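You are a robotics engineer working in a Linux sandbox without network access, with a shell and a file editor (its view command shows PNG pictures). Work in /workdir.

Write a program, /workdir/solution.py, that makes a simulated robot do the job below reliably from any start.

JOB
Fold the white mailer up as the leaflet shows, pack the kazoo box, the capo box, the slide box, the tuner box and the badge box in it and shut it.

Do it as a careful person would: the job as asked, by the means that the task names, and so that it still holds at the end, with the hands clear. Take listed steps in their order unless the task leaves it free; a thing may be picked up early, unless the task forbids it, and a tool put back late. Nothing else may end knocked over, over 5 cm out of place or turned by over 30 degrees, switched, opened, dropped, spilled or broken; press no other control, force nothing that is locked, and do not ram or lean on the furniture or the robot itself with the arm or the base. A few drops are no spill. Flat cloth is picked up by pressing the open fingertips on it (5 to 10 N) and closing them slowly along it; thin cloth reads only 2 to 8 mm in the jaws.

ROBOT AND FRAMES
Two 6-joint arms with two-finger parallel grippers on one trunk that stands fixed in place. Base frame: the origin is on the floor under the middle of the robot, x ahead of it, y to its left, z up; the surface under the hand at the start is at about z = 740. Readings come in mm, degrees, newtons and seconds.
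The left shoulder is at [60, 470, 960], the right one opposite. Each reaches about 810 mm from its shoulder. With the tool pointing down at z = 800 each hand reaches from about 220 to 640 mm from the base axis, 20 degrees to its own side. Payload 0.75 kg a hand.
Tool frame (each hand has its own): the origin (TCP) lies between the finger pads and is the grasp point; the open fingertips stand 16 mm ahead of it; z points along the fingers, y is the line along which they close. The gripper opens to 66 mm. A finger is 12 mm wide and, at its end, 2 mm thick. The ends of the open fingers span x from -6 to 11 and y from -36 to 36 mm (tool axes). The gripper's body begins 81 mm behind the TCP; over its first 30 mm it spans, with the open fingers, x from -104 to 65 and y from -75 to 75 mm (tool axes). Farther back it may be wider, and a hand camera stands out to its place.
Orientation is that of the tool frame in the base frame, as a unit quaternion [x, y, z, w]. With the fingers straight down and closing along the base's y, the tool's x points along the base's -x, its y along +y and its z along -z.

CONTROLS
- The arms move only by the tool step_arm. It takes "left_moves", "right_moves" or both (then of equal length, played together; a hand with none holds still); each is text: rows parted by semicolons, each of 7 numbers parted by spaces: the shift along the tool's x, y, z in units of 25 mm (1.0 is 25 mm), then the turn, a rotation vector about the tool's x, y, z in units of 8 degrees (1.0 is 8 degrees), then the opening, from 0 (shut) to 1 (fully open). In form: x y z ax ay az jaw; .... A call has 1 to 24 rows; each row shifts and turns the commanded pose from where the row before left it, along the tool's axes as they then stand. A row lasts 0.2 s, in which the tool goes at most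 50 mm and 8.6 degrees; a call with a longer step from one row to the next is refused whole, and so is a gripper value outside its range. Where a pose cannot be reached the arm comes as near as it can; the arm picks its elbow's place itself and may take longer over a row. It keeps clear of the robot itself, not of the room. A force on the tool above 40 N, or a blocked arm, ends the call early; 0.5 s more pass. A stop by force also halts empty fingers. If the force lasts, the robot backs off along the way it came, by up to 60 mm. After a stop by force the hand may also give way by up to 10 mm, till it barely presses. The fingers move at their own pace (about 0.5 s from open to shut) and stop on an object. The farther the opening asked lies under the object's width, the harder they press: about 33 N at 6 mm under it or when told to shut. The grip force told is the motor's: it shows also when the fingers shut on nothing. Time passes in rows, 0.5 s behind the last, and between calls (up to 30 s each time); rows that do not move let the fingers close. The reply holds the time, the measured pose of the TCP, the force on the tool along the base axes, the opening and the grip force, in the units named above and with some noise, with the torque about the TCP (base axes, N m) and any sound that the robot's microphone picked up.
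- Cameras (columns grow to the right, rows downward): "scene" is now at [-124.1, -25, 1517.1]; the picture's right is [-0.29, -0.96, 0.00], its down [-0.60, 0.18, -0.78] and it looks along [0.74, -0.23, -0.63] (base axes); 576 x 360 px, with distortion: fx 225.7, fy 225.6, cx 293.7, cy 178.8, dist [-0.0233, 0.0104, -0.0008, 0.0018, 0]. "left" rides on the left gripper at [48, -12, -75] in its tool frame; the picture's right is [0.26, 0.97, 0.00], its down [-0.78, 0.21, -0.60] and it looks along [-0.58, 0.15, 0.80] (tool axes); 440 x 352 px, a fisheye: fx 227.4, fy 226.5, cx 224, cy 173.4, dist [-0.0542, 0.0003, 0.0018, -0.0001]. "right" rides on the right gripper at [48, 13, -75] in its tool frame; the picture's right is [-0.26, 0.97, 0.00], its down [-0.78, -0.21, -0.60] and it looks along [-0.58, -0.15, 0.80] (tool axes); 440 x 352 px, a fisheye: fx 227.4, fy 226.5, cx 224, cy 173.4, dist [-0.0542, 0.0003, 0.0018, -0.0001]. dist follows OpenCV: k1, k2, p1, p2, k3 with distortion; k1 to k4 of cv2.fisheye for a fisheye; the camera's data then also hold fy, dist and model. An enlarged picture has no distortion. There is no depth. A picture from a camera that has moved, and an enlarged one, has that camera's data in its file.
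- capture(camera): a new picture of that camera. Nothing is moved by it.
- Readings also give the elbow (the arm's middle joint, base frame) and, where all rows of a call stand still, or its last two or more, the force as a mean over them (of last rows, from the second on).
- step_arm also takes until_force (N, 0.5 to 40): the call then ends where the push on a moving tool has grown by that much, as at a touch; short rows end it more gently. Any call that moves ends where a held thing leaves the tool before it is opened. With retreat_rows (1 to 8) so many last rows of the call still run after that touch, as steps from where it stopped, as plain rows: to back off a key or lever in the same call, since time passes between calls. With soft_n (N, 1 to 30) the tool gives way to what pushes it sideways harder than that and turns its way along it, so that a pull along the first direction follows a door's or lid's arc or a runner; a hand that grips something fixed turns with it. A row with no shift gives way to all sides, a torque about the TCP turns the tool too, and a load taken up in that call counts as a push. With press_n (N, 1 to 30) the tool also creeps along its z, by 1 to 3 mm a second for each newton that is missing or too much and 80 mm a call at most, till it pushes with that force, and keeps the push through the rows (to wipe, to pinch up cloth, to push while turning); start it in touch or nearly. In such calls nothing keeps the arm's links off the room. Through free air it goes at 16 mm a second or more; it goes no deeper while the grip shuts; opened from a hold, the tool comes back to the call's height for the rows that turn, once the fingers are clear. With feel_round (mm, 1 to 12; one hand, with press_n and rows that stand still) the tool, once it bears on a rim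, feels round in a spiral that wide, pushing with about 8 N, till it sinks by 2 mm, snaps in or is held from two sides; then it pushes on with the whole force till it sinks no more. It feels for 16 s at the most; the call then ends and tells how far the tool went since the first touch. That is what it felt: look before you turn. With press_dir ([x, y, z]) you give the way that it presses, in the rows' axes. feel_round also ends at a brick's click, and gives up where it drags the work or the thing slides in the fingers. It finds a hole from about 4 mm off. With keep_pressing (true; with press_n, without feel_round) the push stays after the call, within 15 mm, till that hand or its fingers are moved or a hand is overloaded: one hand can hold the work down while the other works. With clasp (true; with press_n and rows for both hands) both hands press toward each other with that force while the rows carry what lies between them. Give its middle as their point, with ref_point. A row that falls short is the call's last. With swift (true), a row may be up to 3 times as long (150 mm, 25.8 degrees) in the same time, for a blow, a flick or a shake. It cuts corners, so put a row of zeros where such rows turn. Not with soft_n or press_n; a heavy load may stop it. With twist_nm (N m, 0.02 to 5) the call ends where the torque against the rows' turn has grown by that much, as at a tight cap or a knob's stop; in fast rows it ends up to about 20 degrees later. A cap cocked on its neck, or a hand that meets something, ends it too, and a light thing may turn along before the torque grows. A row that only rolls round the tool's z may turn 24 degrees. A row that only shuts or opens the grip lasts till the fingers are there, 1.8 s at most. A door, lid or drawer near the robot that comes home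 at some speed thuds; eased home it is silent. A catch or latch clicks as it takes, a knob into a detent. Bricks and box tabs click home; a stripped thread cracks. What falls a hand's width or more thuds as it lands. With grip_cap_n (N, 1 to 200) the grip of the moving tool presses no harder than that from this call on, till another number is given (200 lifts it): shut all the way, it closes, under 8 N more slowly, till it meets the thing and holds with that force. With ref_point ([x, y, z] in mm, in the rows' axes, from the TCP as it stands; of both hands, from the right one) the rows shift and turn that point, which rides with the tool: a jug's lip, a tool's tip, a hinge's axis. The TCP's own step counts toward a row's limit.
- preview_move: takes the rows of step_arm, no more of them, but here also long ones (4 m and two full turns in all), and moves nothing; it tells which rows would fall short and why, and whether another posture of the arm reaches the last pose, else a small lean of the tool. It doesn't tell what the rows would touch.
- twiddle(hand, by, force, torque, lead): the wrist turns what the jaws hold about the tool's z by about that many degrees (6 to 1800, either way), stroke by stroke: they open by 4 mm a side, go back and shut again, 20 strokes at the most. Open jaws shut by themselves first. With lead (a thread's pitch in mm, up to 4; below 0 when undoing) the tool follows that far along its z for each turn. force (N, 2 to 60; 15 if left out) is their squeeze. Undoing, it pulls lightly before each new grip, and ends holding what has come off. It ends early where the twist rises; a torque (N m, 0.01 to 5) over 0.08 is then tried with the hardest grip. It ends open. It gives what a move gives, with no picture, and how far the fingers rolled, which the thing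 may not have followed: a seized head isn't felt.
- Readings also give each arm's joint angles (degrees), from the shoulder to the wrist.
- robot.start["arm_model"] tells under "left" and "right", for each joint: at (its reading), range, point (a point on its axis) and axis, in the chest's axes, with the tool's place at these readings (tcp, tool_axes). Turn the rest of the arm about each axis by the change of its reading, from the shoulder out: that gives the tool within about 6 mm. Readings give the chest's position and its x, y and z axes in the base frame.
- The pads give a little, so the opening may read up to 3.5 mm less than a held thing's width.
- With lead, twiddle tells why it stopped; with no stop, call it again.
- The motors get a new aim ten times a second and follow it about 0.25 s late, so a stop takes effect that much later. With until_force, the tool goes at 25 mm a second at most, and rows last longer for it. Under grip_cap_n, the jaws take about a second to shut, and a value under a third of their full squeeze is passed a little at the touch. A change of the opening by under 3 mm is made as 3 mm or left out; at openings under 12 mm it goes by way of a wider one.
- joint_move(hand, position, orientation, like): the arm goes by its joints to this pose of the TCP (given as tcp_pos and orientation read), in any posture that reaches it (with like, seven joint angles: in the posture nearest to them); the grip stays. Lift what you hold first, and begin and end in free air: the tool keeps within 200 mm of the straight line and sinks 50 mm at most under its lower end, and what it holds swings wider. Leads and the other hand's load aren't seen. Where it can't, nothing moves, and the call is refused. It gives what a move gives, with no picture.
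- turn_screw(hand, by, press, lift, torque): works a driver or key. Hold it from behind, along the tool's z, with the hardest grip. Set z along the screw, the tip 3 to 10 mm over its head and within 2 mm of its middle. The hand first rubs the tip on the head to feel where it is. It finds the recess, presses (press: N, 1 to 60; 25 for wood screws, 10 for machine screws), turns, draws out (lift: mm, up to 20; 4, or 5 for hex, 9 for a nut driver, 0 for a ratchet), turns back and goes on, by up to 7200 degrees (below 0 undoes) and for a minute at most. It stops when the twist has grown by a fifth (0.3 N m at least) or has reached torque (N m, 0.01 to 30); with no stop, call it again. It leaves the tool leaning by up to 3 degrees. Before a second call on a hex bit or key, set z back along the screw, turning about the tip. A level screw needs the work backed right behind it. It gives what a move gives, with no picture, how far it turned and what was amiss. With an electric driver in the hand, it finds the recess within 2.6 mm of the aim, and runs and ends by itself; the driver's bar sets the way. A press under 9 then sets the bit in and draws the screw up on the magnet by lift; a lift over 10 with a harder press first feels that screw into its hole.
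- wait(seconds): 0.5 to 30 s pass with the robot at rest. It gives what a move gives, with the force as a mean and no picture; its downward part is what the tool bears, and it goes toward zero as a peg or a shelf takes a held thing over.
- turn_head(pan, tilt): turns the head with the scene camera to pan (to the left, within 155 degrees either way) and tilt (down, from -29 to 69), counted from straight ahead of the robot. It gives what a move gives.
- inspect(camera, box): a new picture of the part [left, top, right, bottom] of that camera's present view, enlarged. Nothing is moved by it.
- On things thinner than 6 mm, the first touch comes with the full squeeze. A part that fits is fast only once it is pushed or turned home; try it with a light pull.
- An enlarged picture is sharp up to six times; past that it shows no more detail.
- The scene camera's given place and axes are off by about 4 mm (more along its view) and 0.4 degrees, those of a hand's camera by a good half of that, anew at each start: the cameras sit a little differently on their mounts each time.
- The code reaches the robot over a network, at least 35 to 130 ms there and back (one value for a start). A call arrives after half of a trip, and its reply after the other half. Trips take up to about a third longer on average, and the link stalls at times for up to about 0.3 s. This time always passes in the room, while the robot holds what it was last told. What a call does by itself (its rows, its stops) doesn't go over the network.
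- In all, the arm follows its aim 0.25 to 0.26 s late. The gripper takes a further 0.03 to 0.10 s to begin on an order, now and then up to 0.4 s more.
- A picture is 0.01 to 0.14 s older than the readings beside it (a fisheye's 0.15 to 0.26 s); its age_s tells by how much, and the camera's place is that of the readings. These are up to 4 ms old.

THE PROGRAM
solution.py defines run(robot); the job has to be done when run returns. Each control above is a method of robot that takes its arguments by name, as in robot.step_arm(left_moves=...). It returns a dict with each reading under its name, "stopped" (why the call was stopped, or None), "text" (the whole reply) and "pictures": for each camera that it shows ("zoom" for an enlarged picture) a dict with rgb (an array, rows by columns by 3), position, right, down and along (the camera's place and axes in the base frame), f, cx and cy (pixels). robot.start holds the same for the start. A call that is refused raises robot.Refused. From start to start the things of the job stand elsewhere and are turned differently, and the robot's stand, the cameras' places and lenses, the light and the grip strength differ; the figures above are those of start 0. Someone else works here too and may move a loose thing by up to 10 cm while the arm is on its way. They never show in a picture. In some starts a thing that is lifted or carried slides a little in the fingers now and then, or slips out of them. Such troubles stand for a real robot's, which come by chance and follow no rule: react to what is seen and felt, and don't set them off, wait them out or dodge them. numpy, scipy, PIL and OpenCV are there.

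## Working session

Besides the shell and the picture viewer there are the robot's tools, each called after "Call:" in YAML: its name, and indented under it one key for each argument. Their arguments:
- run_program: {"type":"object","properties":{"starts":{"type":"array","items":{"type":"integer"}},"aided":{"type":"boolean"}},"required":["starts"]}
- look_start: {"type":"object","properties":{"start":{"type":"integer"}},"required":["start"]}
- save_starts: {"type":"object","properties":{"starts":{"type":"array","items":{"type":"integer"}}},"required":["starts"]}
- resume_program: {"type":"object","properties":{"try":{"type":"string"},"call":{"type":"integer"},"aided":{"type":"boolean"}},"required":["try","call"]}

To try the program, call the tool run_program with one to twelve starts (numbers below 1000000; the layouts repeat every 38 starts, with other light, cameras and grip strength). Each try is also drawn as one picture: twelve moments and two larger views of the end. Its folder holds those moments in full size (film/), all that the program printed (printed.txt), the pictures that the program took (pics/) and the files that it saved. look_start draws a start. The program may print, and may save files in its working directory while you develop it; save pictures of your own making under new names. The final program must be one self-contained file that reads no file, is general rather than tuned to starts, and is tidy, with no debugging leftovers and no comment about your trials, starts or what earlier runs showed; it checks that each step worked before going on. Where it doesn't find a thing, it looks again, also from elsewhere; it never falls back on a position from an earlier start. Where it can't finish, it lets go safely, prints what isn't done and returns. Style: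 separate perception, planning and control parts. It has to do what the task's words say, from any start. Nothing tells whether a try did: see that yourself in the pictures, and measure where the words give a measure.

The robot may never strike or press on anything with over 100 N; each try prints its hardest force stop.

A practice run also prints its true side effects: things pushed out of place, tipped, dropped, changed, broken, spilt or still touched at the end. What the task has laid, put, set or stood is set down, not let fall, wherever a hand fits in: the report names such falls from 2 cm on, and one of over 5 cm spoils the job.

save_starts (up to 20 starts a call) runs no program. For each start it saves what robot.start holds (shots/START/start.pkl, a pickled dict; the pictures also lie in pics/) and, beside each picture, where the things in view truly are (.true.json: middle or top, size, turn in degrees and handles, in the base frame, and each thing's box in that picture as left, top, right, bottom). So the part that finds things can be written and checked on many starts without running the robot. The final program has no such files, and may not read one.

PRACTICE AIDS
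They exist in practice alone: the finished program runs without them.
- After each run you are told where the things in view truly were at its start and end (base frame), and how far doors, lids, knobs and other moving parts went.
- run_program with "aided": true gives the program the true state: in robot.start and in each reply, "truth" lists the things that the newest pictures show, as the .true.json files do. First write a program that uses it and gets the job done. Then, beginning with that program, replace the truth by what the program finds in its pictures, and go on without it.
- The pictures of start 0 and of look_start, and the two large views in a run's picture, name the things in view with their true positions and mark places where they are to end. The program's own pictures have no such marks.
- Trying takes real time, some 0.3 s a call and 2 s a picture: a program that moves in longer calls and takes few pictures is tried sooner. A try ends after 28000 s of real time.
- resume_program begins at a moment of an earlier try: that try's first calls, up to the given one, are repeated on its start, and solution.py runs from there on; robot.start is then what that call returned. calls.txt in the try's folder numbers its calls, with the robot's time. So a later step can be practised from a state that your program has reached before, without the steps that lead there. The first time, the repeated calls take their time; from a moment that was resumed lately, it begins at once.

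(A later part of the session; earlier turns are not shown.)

View /workdir/view/a.png

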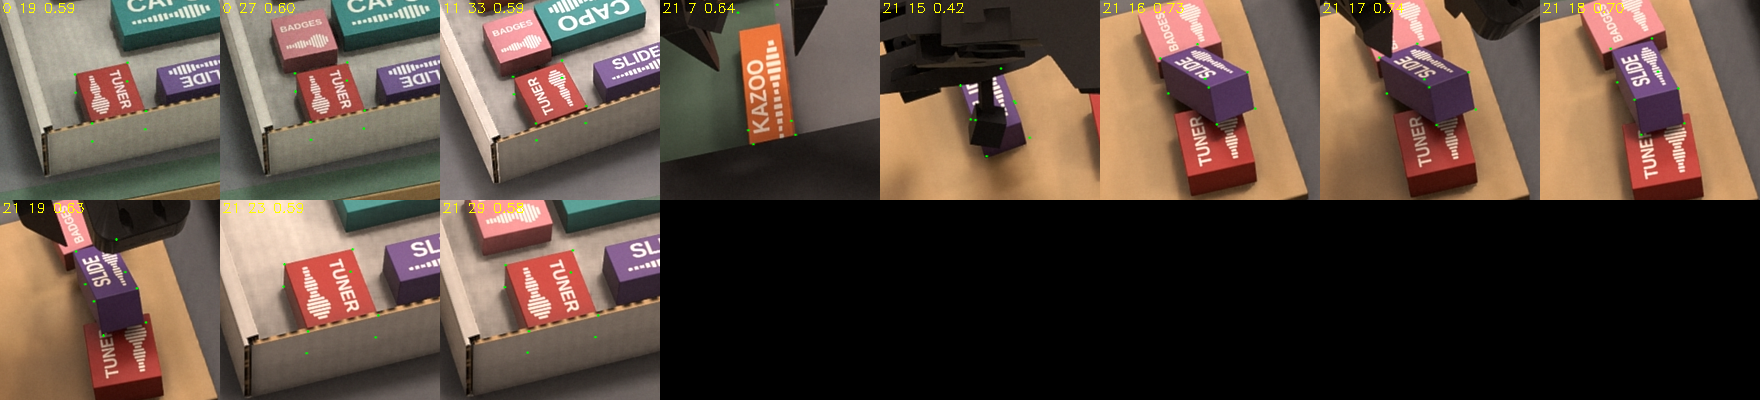

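```bash
cd /workdir; wc -l src/*.py; cat tools/build.py; cat src/g1_job.py
```

```text
   147 src/a_geometry.py
   146 src/b_arms.py
   160 src/c_mailer.py
   306 src/d1_pictures.py
   296 src/d2_tracking.py
   116 src/d3_boxes.py
   125 src/e1_room.py
   396 src/e2_strokes.py
   198 src/e3_stations.py
    82 src/e4_packing.py
   188 src/f_control.py
   172 src/g1_job.py
   331 src/g2_folding.py
    92 src/g3_packing.py
    76 src/g4_run.py
   144 src/z_dev.py
    47 src/zz_exp.py
  3022 total
"""python3 tools/build.py [dev header lines...]: joins src/*.py into solution.py"""
import sys,glob,os
def source(dev=False):
    fs=[f for f in sorted(glob.glob('/workdir/src/*.py')) if dev or not os.path.basename(f).startswith('z')]
    return '\n\n\n'.join(open(f).read().strip('\n') for f in fs)+'\n'
if __name__=='__main__':
    dev=len(sys.argv)>1
    open('/workdir/solution.py','w').write(source(dev)+''.join('\n'+a for a in sys.argv[1:])+('\n' if dev else ''))
# ======================================================================================================
# The job: getting to know the scene, and moving about in it
# ======================================================================================================

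class Workshop:
    """The robot together with all that is known of the scene."""
    HEAD_POSES = ((-12, 50), (-30, 55), (8, 55))
    CALIBRATION_VIEWS = 14

    def __init__(self, robot):
        self.rig = Rig(robot)
        self.room, self.survey = Room(), None
        self.scene, self.correction, self.white = None, np.eye(4), None
        self.mailer, self.doubt, self.boxes = None, Doubt(), {}

    def kinematics(self):
        return {hand: arm.kinematics for hand, arm in self.rig.arms.items()}

    def zoom(self, points, border=8):
        """An enlarged scene picture that holds all the points."""
        pixels = self.scene.project(np.array(points))
        low, high = pixels.min(0) - border, pixels.max(0) + border
        half = np.minimum(max(*((high - low) / self.scene.size), 1 / 6), 1) * (self.scene.size - 1) / 2
        middle = np.clip((low + high) / 2, half, self.scene.size - 1 - half)
        return Shot(self.rig.picture('scene', np.r_[middle - half, middle + half]), self.correction)

    def obstacles(self, hand):
        """Points on the mailer, on the boxes and on the other arm."""
        other = self.rig.arms[LEFT if hand == RIGHT else RIGHT]
        centres, radii = other.kinematics.spheres(other.goal, other.opening)
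        skin = centres[:, None] + radii[:, None, None] * unit(grid(*[(-1, 0, 1)] * 3))
        card = [apply(self.mailer.pose, shell(self.mailer.angles))] if self.mailer else []
        return np.vstack([skin.reshape(-1, 3), *card, *(box.skin() for box in self.boxes.values())])

    def travel(self, hand, pose, opening=None, load=0):
        """Takes a hand through free air to a pose; load is how far what it holds stands out."""
        arm = self.rig.arms[hand]
        goal = arm.kinematics.joints(pose)
        if joint_leeway(goal) < -5:
            raise Setback(f'the {hand} hand cannot reach its next pose')
        width = max(self.rig.opening(hand), opening or 0)
        path = plan_travel(arm.kinematics, self.room, arm.goal, goal, width, self.obstacles(hand), load)
        arm.trim, arm.push = np.zeros(6), np.zeros(3)
        self.rig.play({hand: path}, None if opening is None else {hand: opening})

    def reach(self, hand, pose, opening):
        """Travels to a pose over the mailer, and after a long way makes sure that it still lies there."""
        distance, before = norm((self.rig.goal(hand) - pose)[:3, 3]), self.mailer.pose
        self.travel(hand, pose, opening)
        if distance > 80:
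            self.look()
            drift = self.mailer.pose @ inverse(before)
            if norm((drift @ pose - pose)[:3, 3]) > 4 or norm(turn_vector(drift)) > 2:
                raise Setback('the mailer has been moved')

    def let_go(self):
        """Opens the hands, draws them out of whatever they are in, and parks them."""
        rig = self.rig
        for hand, arm in rig.arms.items():
            pose = rig.goal(hand)
            if apply(pose, TIP)[2] < TABLE + 75:
                with contextlib.suppress(Setback):
                    rig.bear(hand, 0)
                    rig.grip(hand, FULL_OPENING if rig.opening(hand) > 1 else 0, rows=4)
                    rig.line(hand, shift(z=25) @ pose @ shift(z=-60), step=8)
        for hand in SIDE:
            with contextlib.suppress(Setback):
                self.park(hand)

    def park(self, *hands):
        for hand in hands:
            if norm((self.rig.goal(hand) - PARKED[hand])[:3, 3]) > 40:
                self.travel(hand, PARKED[hand])

    def look_around(self):
        """Finds the blank, the table and what stands on it."""
        for hand in SIDE:
            self.rig.anchor(hand)
            self.rig.line(hand, shift(290 - self.rig.goal(hand)[0, 3], -60 * SIDE[hand], 30) @ self.rig.goal(hand), step=30)
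        self.park(RIGHT, LEFT)
        for pan, tilt in self.HEAD_POSES:
            self.rig.call('turn_head', pan=pan, tilt=tilt)
            self.rig.call('wait', seconds=1)
            self.correction = np.eye(4)
            self.scene = Shot(self.rig.picture('scene'))
            place, fit = find_blank(self.scene)
            if fit < 0.35:
                continue
            place, self.correction, share = level_scene_camera(self.zoom(apply(lying(place), BLANK_RIM)), place)
            if share > 0.5:
                break
        else:
            raise GiveUp('the flat mailer was not found')
        self.scene = Shot(self.scene.picture, self.correction)
        self.mailer = Mailer(place)
        self.white = card_white(self.scene, self.mailer)
        overview = self.zoom(grid((200, 900), (-950, 500), [TABLE]).tolist() + [[1000, -200, 1050]], 0)
        self.survey = survey_table(overview, self.mailer.pose)
        self.room = Room(self.survey)

    def calibrate(self, hand):
        """Learns where an arm's tool really is, from views of the flat blank."""
        rig, arm = self.rig, self.rig.arms[hand]
        mount = inverse(read_pose(rig.robot.start, hand)) @ stated_pose(rig.robot.start['pictures'][hand])
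        calibration = ArmCalibration(hand, self.mailer.pose)
        for q in plan_calibration(arm.kinematics, self.room, self.mailer.pose, mount, self.CALIBRATION_VIEWS):
            self.travel(hand, arm.kinematics.pose(q), FULL_OPENING)
            rig.call('wait', seconds=0.5)
            shot = Shot(rig.picture(hand))
            q = rig.joints(hand)
            calibration.add(shot, q, inverse(read_pose(rig.reply, hand)) @ shot.pose)
        arm.kinematics, arm.camera_seat = calibration.kinematics, nudge(calibration.x[9:15])
        self.park(hand)
        return calibration

    def prepare(self):
        self.look_around()
        for hand in (RIGHT, LEFT):
            self.calibrate(hand)
        self.look()

    def expect(self, angles=None, place=None, slack=12, vague=False):
        """Notes what an action should have done to the mailer, for the next look to check."""
        self.doubt.note(self.mailer, angles or {}, slack, vague)
        self.mailer = Mailer(self.mailer.place if place is None else place, {**self.mailer.angles, **(angles or {})})

    def view(self, shot):
        """A scene picture prepared for fitting, with the robot masked."""
        parts = [arm.kinematics.silhouette(self.rig.joints(hand), self.rig.opening(hand)) for hand, arm in self.rig.arms.items()]
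        return CardView(shot, self.white, [np.concatenate(each) for each in zip(*parts)])

    def mailer_shots(self, mailer):
        """A picture of the tray and one of the lid, wide enough for panels that have not gone where they should."""
        states = [{**mailer.angles, **changes} for changes in
                  ({}, self.doubt.former, {name: mailer.angles[name] / 2 for name in self.doubt.former})]
        parts = [[name for name in PANELS if ('back wall' in lineage(name)) == of_lid] for of_lid in (False, True)]
        return [self.zoom(np.vstack([apply(mailer.pose @ folded(name, angles), FACE_SAMPLES[name])
                                     for name in names for angles in states]), 4) for names in parts]

    def look(self):
        """Updates the mailer from pictures. Tells whether they showed well what has been worked on."""
        fit = MailerFit(self.mailer, self.doubt, LATCHED if self.rig.clicks >= TABS else ())
        fit.solve([self.view(shot) for shot in self.mailer_shots(fit.mailer)])
        found = fit.found()
        if not found:
            fit.search(self.view(self.zoom(apply(self.mailer.pose, shell(self.mailer.angles, rims_only=True)), 26)))
        if not found or not fit.framed():
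            fit.solve([self.view(shot) for shot in self.mailer_shots(fit.mailer)])
        if not fit.found():
            raise Setback('the mailer is not to be seen')
        self.mailer, clear = fit.mailer, fit.clear()
        self.doubt = Doubt(former={} if clear else self.doubt.former)
        return clear

    def look_well(self):
        """Looks with empty hands, which get out of the way if they hide too much."""
        with contextlib.suppress(Setback):
            if self.look():
                return
        self.park(LEFT, RIGHT)
        self.look()
        self.doubt = Doubt()

    def look_from_hand(self, name, former):
        """Measures one hinge from above, for a panel whose edge rises along the head's line of sight."""
        shot, arm = self.rig.hand_shot(RIGHT), self.rig.arms[RIGHT]
        centres, radii = arm.kinematics.spheres(self.rig.joints(RIGHT), self.rig.opening(RIGHT))
        fit = MailerFit(self.mailer, Doubt(former={name: former}), set(NAMES) - {name})
        fit.solve_angles(CardView(shot, card_white(shot, self.mailer), (centres[:8], radii[:8] + 8)))
        fits, seen, _ = (values[NAMES.index(name)] for values in fit.support())
        if fits > 0.3 and seen > 40:
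            self.mailer = Mailer(self.mailer.place, fit.mailer.angles)
```

```bash
cd /workdir; cat src/g2_folding.py src/g3_packing.py src/g4_run.py
```

```text
# ======================================================================================================
# The job: folding and closing the mailer
# ======================================================================================================

class Folding(Workshop):
    """The steps that work on the card. Each ends with a look, and raises Setback if it achieved nothing."""

    def bound(self, stroke):
        return stroke.bind(self.kinematics(), self.room, self.mailer.pose)

    def confirm(self, name, at_least):
        if self.mailer.bend(name) < at_least:
            raise Setback(f'the {name} stands at {self.mailer.bend(name):.0f} degrees only')

    # ---- moving the whole mailer

    def move_mailer(self, move):
        self.park(LEFT)
        (self.drag if isinstance(move.stroke, Drag) else self.carry)(move.stroke)
        self.expect(place=move.place, slack=25)
        self.look_well()

    def drag(self, stroke):
        rig, first, last = self.rig, stroke.stations[0], stroke.stations[-1]
        self.reach(RIGHT, stroke.at(first, 80), 0)
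        rig.line(RIGHT, stroke.at(first, 10))
        rig.settle(RIGHT)
        rig.line(RIGHT, stroke.at(first, 1), step=4)
        rig.bear(RIGHT, 9)
        rig.grip(RIGHT, 0, rows=2)
        rig.line(RIGHT, *[stroke.at(moved, 1) for moved in stroke.stations], step=6)
        rig.bear(RIGHT, 0)
        rig.line(RIGHT, stroke.at(last, 80))

    def take_wall(self, stroke, opening):
        self.reach(RIGHT, shift(z=65) @ stroke.at(), opening)
        self.rig.line(RIGHT, shift(z=30) @ stroke.at())
        self.rig.settle(RIGHT)
        self.rig.line(RIGHT, stroke.at(), step=8)
        self.rig.grip(RIGHT, 0, FULL_SQUEEZE, rows=6)

    def carry(self, stroke):
        rig = self.rig
        self.take_wall(stroke, 44)
        rig.line(RIGHT, *[stroke.at(moved=moved) for moved in stroke.stations], angle=3)
        rig.settle(RIGHT)
        rig.grip(RIGHT, 36)
        rig.line(RIGHT, shift(z=65) @ stroke.at(moved=stroke.stations[-1]))

    # ---- side walls, wings, tuck flap and the top of the front wall

    def fold(self, name):
        """One stroke of the straddling fingers, which leaves the panel some degrees higher."""
        rig, crease, angle = self.rig, CREASES[name], self.mailer.bend(name)
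        self.park(LEFT)
        stroke = self.bound(Straddle(crease, angle))
        press = self.land(stroke, 28 if stroke.flat else 23 if stroke.lifting else 19)
        path = stroke.clear_path()
        if stroke.lifting:
            rig.bear(RIGHT, press, stroke.pad(FULL_OPENING - 5), (7 if stroke.flat else 5) * stroke.inward())
            rig.grip(RIGHT, 45, crease.squeeze, rows=3 if crease.squeeze > 8 else 7)
        with contextlib.suppress(Setback):
            rig.follow(RIGHT, [stroke.at(*step) for step in path], path[:, 1] - (12 if stroke.lifting else 1),
                       grip_cap_n=crease.squeeze if stroke.lifting else 30)
        rig.bear(RIGHT, 0.7 * press, stroke.pad(FULL_OPENING))
        path = stroke.way_back(path, rig.goal(RIGHT), rig.opening(RIGHT))
        rig.follow(RIGHT, [stroke.at(*step) for step in path], path[:, 1])
        rig.bear(RIGHT, 0)
        rig.line(RIGHT, stroke.at(5, z=6, back=2), stroke.at(5, z=100, back=4), opening=FULL_OPENING)
        self.expect({name: self.mailer.angles[name] + crease.gain(angle)})
        self.look_well()
        if name.startswith('far') and norm((rig.goal(RIGHT) - stroke.at())[:3, 3]) < 130:
            self.look_from_hand(name, angle)
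        self.confirm(name, min(angle + 2, crease.enough))

    def land(self, stroke, force):
        """Sets the fingers down astride the panel and pins the card with the inner one. Returns the push for that."""
        rig = self.rig
        lean, back = stroke.LANDING_LEAN if stroke.flat else 0, 0 if stroke.lifting else 10
        self.reach(RIGHT, stroke.at(lean, z=95, back=back), FULL_OPENING)
        rig.line(RIGHT, stroke.at(lean, z=stroke.edge(stroke.angle)[1] + (18 if stroke.flat else 12), back=back))
        rig.settle(RIGHT)
        if not stroke.lifting:
            rig.line(RIGHT, stroke.at(z=9, back=back), stroke.at(z=9), step=5)
        rig.line(RIGHT, shift(z=2.5) @ (stroke.on_outer_finger(lean) if stroke.flat else stroke.at()), step=4)
        rise, push = rig.touch_down(RIGHT, force, stroke.pad(FULL_OPENING))
        if abs(rise) > 8:
            raise Setback('the fingers did not come down where the table should be')
        stroke.base = shift(z=2.5 + rise) @ stroke.base
        if stroke.flat:
            stroke.start_at(self.level(stroke))
        return push

    def level(self, stroke):
        """Rocks the hand on its outer finger till the inner one bears and the outer one begins to rise."""
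        pads, heights = stroke.pad(FULL_OPENING) * [[1, 1, 1], [1, -1, 1]], []
        for lean in span(stroke.LANDING_LEAN, 3, 0.5):
            self.rig.follow(RIGHT, [stroke.on_outer_finger(lean)])
            inner, outer = apply(self.rig.pose(RIGHT), pads)[:, 2]
            if len(heights) > 1 and outer > np.median(heights[-3:]) + 0.25 and inner - outer < CARD + 1.5:
                break
            heights.append(outer)
        return lean

    # ---- ears

    def fold_ear(self, name):
        rig = self.rig
        self.park(LEFT)
        stroke = self.bound(EarRoll(*name.split()[:2], self.mailer.angles))
        rest = rest_angle(stroke.OVERBEND)
        self.reach(RIGHT, stroke.at(stroke.angle, -55), 30)
        rig.line(RIGHT, stroke.at(stroke.angle, -14))
        rig.settle(RIGHT)
        rig.line(RIGHT, stroke.at(stroke.angle), step=8)
        rig.grip(RIGHT, 0, 15, rows=5)
        rig.follow(RIGHT, [stroke.at(a) for a in np.r_[span(stroke.angle, stroke.OVERBEND, 4), span(stroke.OVERBEND, rest, 6)]])
        rig.grip(RIGHT, 24)
        rig.line(RIGHT, stroke.at(rest, -55), step=10)
        self.expect({name: rest - 6})
        self.look_well()
        self.confirm(name, EAR_FOLDED)

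    # ---- the double front wall

    def roll_front_wall(self):
        rig = self.rig
        task = task_for('front wall', self.mailer.angles)
        way = task.ways[task.way_merits(self.kinematics(), self.room, self.mailer.place[None]).argmax()]
        grip, roll, tuck = (self.bound(stroke) for stroke in way)
        self.travel(LEFT, roll.at(*roll.approach[0]), 0)
        self.take_wall(grip, 53)
        rig.bear(RIGHT, 8)
        rig.grip(RIGHT, 0, rows=2)
        rig.line(LEFT, *[roll.at(*step) for step in roll.approach[1:]])
        rig.settle(LEFT)
        steps = roll.fine_steps(roll.approach[-1:] + roll.lift)
        rig.follow_both({LEFT: [roll.at(*step) for step in steps], RIGHT: [grip.at(moved=roll.moved(step[2])) for step in steps]})
        slid = roll.moved(1)
        self.expect({'front wall': 70}, place_of(grip.base @ slid), 10)
        self.look()
        self.confirm('front wall', 30)
        rig.follow(RIGHT, [grip.at(angle, moved=slid) for angle in np.linspace(grip.angle, 92, 8)])
        rig.line(LEFT, *[roll.at(*step) for step in roll.erect], step=5)
        if roll.turn_in:
            rig.bear(LEFT, 5)
            rig.line(LEFT, *[roll.at(*step) for step in roll.turn_in], step=5)
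        rig.bear(RIGHT, 0)
        rig.grip(RIGHT, 46)
        rig.line(RIGHT, grip.at(92, -70, slid))
        self.expect({**AGENDA['front wall'], 'wall top': 92, 'inner wall': 25}, slack=10)
        self.look()
        self.confirm('front wall', 75)
        tuck.rebase(self.mailer.pose)
        self.tuck_in(tuck, [roll.at(*step) for step in roll.leave])

    def tuck_in(self, stroke, way_out=()):
        """Takes the inner wall over from the left hand, which then leaves, and draws it home."""
        rig = self.rig
        self.travel(RIGHT, stroke.at(*stroke.HOVER[0]), FULL_OPENING)
        rig.line(RIGHT, stroke.at(*stroke.HOVER[1]), step=10)
        rig.settle(RIGHT)
        rig.line(RIGHT, *[stroke.at(*step) for step in stroke.LAND], step=4)
        if way_out:
            rig.bear(LEFT, 0)
            rig.line(LEFT, *way_out, step=10)
        steps = np.vstack([np.linspace(a, b, 5)[1:] for a, b in zip(stroke.DRAW, stroke.DRAW[1:])])
        rig.follow(RIGHT, [stroke.at(*step) for step in steps], steps[:, 3], grip_cap_n=FULL_SQUEEZE)
        rig.grip(RIGHT, 0, rows=4)
        for _ in range(3):
            if rig.clicks < TABS:
                self.seat_tabs(stroke)
        rig.bear(RIGHT, 4)
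        rig.line(RIGHT, stroke.astride(12, 7), opening=30)
        rig.line(RIGHT, stroke.astride(20, 7), opening=FULL_OPENING)
        rig.grip(RIGHT, FULL_OPENING, rows=2)
        rig.bear(RIGHT, 0)
        rig.line(RIGHT, stroke.astride(20, 100))
        self.park(LEFT)
        self.expect(AGENDA['latch' if rig.clicks >= TABS else 'front wall'], slack=10)
        self.look_well()
        self.confirm('front wall', 80)

    def seat_tabs(self, stroke):
        """Takes the double wall deep between the fingers and rocks it, which drops its tabs into their slots."""
        rig = self.rig
        rig.bear(RIGHT, 0)
        rig.line(RIGHT, stroke.astride(12, 12), opening=30)
        rig.grip(RIGHT, 30)
        rig.bear(RIGHT, 8)
        rig.line(RIGHT, stroke.astride(12, 2), step=2)
        rig.bear(RIGHT, 0)
        rig.line(RIGHT, stroke.astride(10, 7), step=2)
        rig.grip(RIGHT, 0, rows=6)
        rig.bear(RIGHT, 8)
        for lean in (0, 5, 10, 15, 20):
            if rig.clicks < TABS:
                rig.line(RIGHT, stroke.astride(6, 7, lean), angle=2)

    def latch(self):
        self.park(LEFT)
        self.tuck_in(self.bound(TuckIn()))
        if self.rig.clicks < TABS:
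            raise Setback('the tabs of the front wall did not click')

    # ---- back wall and lid

    def raise_back_wall(self):
        """With the tray held down, sets the back ears square and creases the back wall against them."""
        rig = self.rig
        clamp = self.bound(Clamp())
        self.park(RIGHT)
        self.reach(LEFT, clamp.at(-70, 30), 34)
        rig.line(LEFT, clamp.at(-12, 10))
        rig.settle(LEFT)
        rig.line(LEFT, clamp.at(20), step=6)
        rig.grip(LEFT, 0, FULL_SQUEEZE, rows=5)
        rig.bear(LEFT, 12)
        rig.grip(LEFT, 0, rows=2)
        self.expect(slack=5)
        self.look()
        for side in SIDES:
            if self.mailer.angles[f'{side} back ear'] < EAR_SQUARE:
                self.flatten_ear(side)
        self.lift_lid()
        rig.bear(LEFT, 0)
        rig.grip(LEFT, 22)
        rig.line(LEFT, clamp.at(-25, 35), clamp.at(-40, 120))
        self.park(LEFT, RIGHT)
        self.expect(slack=5)
        self.look_well()
        self.confirm('back wall', BACK_WALL_CREASED)

    def flatten_ear(self, side):
        rig = self.rig
        stroke = self.bound(EarFlatten(side, self.mailer.angles[f'{side} back ear']))
        self.travel(RIGHT, stroke.at(stroke.angle - 16, 70), 0)
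        rig.line(RIGHT, stroke.at(stroke.angle - 16), step=10)
        rig.settle(RIGHT)
        rig.follow(RIGHT, [stroke.at(a) for a in np.r_[span(stroke.angle - 10, stroke.OVERBEND, 8), span(stroke.OVERBEND, 85, 12)]]
                   + [stroke.at(85, up) for up in (10, 25, 45, 70)])
        self.expect({stroke.name: 90})

    def lift_lid(self):
        rig = self.rig
        stroke = self.bound(LidLift(self.mailer.angles))
        self.travel(RIGHT, stroke.at(stroke.start, -55), 34)
        rig.line(RIGHT, stroke.at(stroke.start, -12), step=10)
        rig.settle(RIGHT)
        rig.line(RIGHT, stroke.at(stroke.start), step=8)
        rig.grip(RIGHT, 0, 15, rows=5)
        for first, last in ((stroke.start, 45), (45, 80), (80, stroke.TOP)):
            rig.follow(RIGHT, [stroke.at(angle) for angle in span(first, last, 2.5)])
            rig.settle(RIGHT, 1)
        rig.follow(RIGHT, [stroke.at(angle) for angle in span(stroke.TOP, stroke.RELEASE, 3)])
        rig.grip(RIGHT, 27)
        rig.line(RIGHT, stroke.at(stroke.RELEASE, -50), step=10)
        self.expect({'back wall': 30, 'lid': 0, 'flap': stroke.flap - 4})

    def close_lid(self):
        """Takes up the closing at the stage that the lid is found in."""
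        push, tuck, angles = self.bound(LidPush()), self.bound(FlapTuck()), self.mailer.angles
        if angles['lid'] < LID_STUCK:
            self.swing_lid(push, tuck)
            self.tuck_flap(push, tuck)
        else:
            self.park(RIGHT)
            self.reach(LEFT, tuck.point(-150, 110), 0)
            if angles['flap'] < FLAP_TUCKED:
                return self.reopen_lid(tuck)
        self.press_lid(tuck)

    def swing_lid(self, push, tuck):
        """Brings the lid most of the way over, and ends with the tray between the two hands."""
        rig = self.rig
        approach, sweep = push.plan(self.mailer.angles['back wall'], self.mailer.angles['lid'])
        self.travel(LEFT, tuck.point(-150, 110), 0)
        self.reach(RIGHT, approach[0], 0)
        rig.line(LEFT, tuck.point(-108, 30), step=10)
        rig.settle(LEFT)
        rig.line(LEFT, tuck.point(-94, 30), step=4)
        rig.line(RIGHT, *approach[1:])
        rig.settle(RIGHT)
        self.expect({'back wall': 52, 'lid': 45}, slack=6)
        for part in sweep:
            rig.line(RIGHT, *part, step=8, angle=4)
            rig.settle(RIGHT, 1)
        openings = span(0, FULL_OPENING, 8)
        rig.follow(RIGHT, [push.at(*push.LOWER[-1], opening=opening) for opening in openings], openings)
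        rig.line(RIGHT, *[shift(*back * push.base[:3, 1]) @ push.astride(60) for back in (5, -5)], step=4, angle=3)
        push.felt_at(rig.pose(RIGHT))
        tuck.felt_at(rig.pose(LEFT))
        rig.line(RIGHT, push.astride(60))
        self.expect({'back wall': 90, 'lid': 60}, slack=6)
        self.look()
        self.confirm('lid', 51)

    def tuck_flap(self, push, tuck):
        rig, (lid, flap, distance) = self.rig, tuck.STEER[0]
        first = min(self.mailer.angles['flap'], 75) - 10
        rig.line(LEFT, tuck.point(-150, 50), tuck.at(lid, first, 70, 30), tuck.at(lid, first, distance, 12), step=10)
        rig.settle(LEFT)
        rig.line(LEFT, *[tuck.at(lid, angle, distance) for angle in span(first, flap, 15)], step=3)
        rig.settle(LEFT, 1)
        self.expect({'back wall': 52, 'lid': 45}, slack=8)
        for step in tuck.STEER[1:]:
            rig.lines({RIGHT: push.astride(step[0] + 4), LEFT: tuck.at(*step)}, 2.5)
        rig.line(LEFT, tuck.point(-115, 85), tuck.point(-105, 112), step=10)

    def press_lid(self, tuck):
        rig = self.rig
        rig.line(LEFT, tuck.point(-58, 108), step=10)
        rig.settle(LEFT, 1)
        rig.line(LEFT, tuck.point(-58, 52), step=3)
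        rig.grip(LEFT, 0, rows=2)
        rig.line(LEFT, tuck.point(-70, 130))
        if rig.goal(RIGHT)[2, 3] < TABLE + 120:
            rig.line(RIGHT, shift(z=70) @ rig.goal(RIGHT) @ shift(z=-12))
        self.park(LEFT, RIGHT)
        self.expect(AGENDA['lid'], slack=8)
        self.look_well()
        self.confirm('lid', LID_SHUT)

    def reopen_lid(self, tuck):
        """Lifts the lid by a tuck flap that has stayed outside."""
        rig = self.rig
        rig.line(LEFT, tuck.point(-175, 45), tuck.point(-135, 24), tuck.point(-100, 24), step=8)
        rig.line(LEFT, tuck.point(-98, 90), tuck.point(-70, 150), tuck.point(-50, 175), tuck.point(-150, 175), step=6)
        self.park(LEFT)
        self.expect({'back wall': 52, 'lid': 48}, slack=15)
        self.look_well()
# ======================================================================================================
# The job: packing
# ======================================================================================================

class Packer(Folding):
    """Puts the boxes in the tray, one after the other."""

    def __init__(self, robot):
        super().__init__(robot)
        self.packed = []

    def pack_next(self):
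        """Takes the next box to its slot, or a part of the way there."""
        item = next(item for item in ITEMS if item.name not in self.packed)
        for each in ITEMS:
            if each is item or each.name not in self.boxes:
                self.locate(each)
        box = self.boxes[item.name]
        others = [other for other in self.boxes.values() if other is not box]
        transfer = TransferPlanner(self.kinematics(), self.room, self.survey, self.mailer, box, others).plan()
        self.park(LEFT if transfer.hand == RIGHT else RIGHT)
        self.pick_up(box, transfer)
        try:
            self.deliver(box, transfer)
        except Setback:
            self.put_back(box, transfer)
            raise
        if transfer.into_tray:
            self.packed.append(item.name)
            self.check_tray()

    def check_held(self, box, transfer):
        if not -5 < self.rig.opening(transfer.hand) - transfer.width < 4:
            raise Setback(f'the {box.item.name} is not held')

    def pick_up(self, box, transfer):
        rig, hand = self.rig, transfer.hand
        self.travel(hand, shift(z=CARRY_HEIGHT) @ box.pose @ transfer.grasp, transfer.width + FINGER_PLAY)
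        if box.distance_from(self.locate(box.item)) > 5:
            raise Setback(f'the {box.item.name} has been moved')
        grasp = box.pose @ transfer.grasp
        rig.line(hand, shift(z=30) @ grasp)
        rig.settle(hand)
        rig.line(hand, grasp, step=6)
        if (rig.pose(hand) - grasp)[2, 3] > 6:
            raise Setback(f'the fingers did not get down beside the {box.item.name}')
        rig.grip(hand, 0, 18, rows=6)
        self.check_held(box, transfer)

    def deliver(self, box, transfer):
        rig, hand, tray = self.rig, transfer.hand, self.mailer.pose
        rig.line(hand, shift(z=CARRY_HEIGHT) @ rig.goal(hand))
        self.check_held(box, transfer)
        self.travel(hand, shift(z=CARRY_HEIGHT) @ transfer.goal @ transfer.grasp, load=25)
        self.check_held(box, transfer)
        goal = transfer.goal
        if transfer.into_tray:
            self.look()
            goal = self.mailer.pose @ inverse(tray) @ goal
            if norm((goal - transfer.goal)[:3, 3]) > 20:
                raise Setback('the mailer has been moved')
        self.set_down(box, transfer, goal)

    def set_down(self, box, transfer, goal):
        rig, hand, pose = self.rig, transfer.hand, goal @ transfer.grasp
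        rig.line(hand, shift(z=CARRY_HEIGHT) @ pose, shift(z=22) @ pose)
        rig.settle(hand)
        rig.line(hand, shift(z=-1) @ pose, step=4)
        self.check_held(box, transfer)
        rig.grip(hand, transfer.width + 12)
        rig.line(hand, shift(z=CARRY_HEIGHT + 10) @ pose)
        self.boxes[box.item.name] = Box(box.item, goal, box.size)

    def put_back(self, box, transfer):
        """Returns a box that is still held to where it was taken from."""
        rig, hand = self.rig, transfer.hand
        if rig.opening(hand) > 10:
            rig.line(hand, shift(z=max(TABLE + CARRY_HEIGHT + 20 - rig.goal(hand)[2, 3], 0)) @ rig.goal(hand))
            self.travel(hand, shift(z=CARRY_HEIGHT) @ box.pose @ transfer.grasp, load=25)
            self.set_down(box, transfer, box.pose)

    def check_tray(self):
        """Looks whether the last box, or when the tray is full every box, lies in its slot."""
        self.park(LEFT, RIGHT)
        self.expect(slack=4)
        self.look()
        for item in ITEMS:
            if item.name in self.packed[-1:] or len(self.packed) == len(ITEMS):
                box = self.locate(item)
                if min(box.distance_from(Box(item, slot, box.size)) for slot in slot_poses(item, self.mailer)) > 14:
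                    self.packed.remove(item.name)
                    raise Setback(f'the {item.name} does not lie in its slot')
# ======================================================================================================
# The job: what comes next, and what to do when it goes wrong
# ======================================================================================================

class Job(Packer):
    """Works through the agenda, always going by what the pictures show to be done."""
    MOST_SETBACKS, MOST_ROUNDS = 7, 160

    def __init__(self, robot):
        super().__init__(robot)
        self.planner, self.finished, self.setbacks = None, set(), 0

    def is_done(self, step):
        bend, rolled = self.mailer.bend, self.mailer.bend('front wall') > 80
        if step in ('front wall', 'latch'):
            return self.rig.clicks >= TABS or step == 'front wall' and rolled
        if step == 'packing':
            return len(self.packed) == len(ITEMS)
        if step == 'lid':
            return bend('lid') >= LID_SHUT and bend('flap') >= FLAP_TUCKED
        if step == 'back wall':
            return bend(step) >= BACK_WALL_CREASED or bend('lid') > LID_CREASED
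        if step in LID_PARTS and bend('back wall') > 10 or step not in LID_PARTS and rolled:
            return True
        enough = CREASES[step].enough if step in CREASES else EAR_FOLDED
        return bend(step) >= enough - 9 * (step in self.finished)

    def open_steps(self):
        steps = [step for step in AGENDA if not self.is_done(step)]
        self.finished = set(AGENDA) - set(steps)
        return steps

    def take_step(self, steps):
        """Does the next step, or brings the mailer to a place where it can be done."""
        choices = [step for step in steps if STAGE.get(step, step) == STAGE.get(steps[0], steps[0])]
        self.room = self.planner.room(steps[0])
        step, move = self.planner.choose(choices, self.mailer)
        if move:
            return self.move_mailer(move)
        if step in CREASES:
            self.fold(step)
        elif step.endswith('ear'):
            self.fold_ear(step)
        else:
            {'front wall': self.roll_front_wall, 'latch': self.latch, 'back wall': self.raise_back_wall,
             'packing': self.pack_next, 'lid': self.close_lid}[step]()
        self.setbacks = 0

    def carry_out(self):
        self.prepare()
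        self.planner = StationPlanner(self.kinematics(), self.survey)
        for _ in range(self.MOST_ROUNDS):
            steps = self.open_steps()
            if not steps:
                return
            try:
                self.take_step(steps)
            except Setback as setback:
                print(f'{steps[0]}: {setback}')
                self.setbacks += 1
                if self.setbacks > self.MOST_SETBACKS:
                    raise GiveUp(f'{steps[0]} keeps failing') from setback
                self.let_go()
                self.expect(slack=15, vague=True)
                self.look()
        raise GiveUp('too many attempts')


def run(robot):
    job = Job(robot)
    try:
        job.carry_out()
        print('The mailer is folded, packed and shut.')
    except (GiveUp, Setback) as reason:
        print(f'Stopping: {reason}. Not done: {", ".join(step for step in AGENDA if step not in job.finished)}.')
    job.let_go()
```

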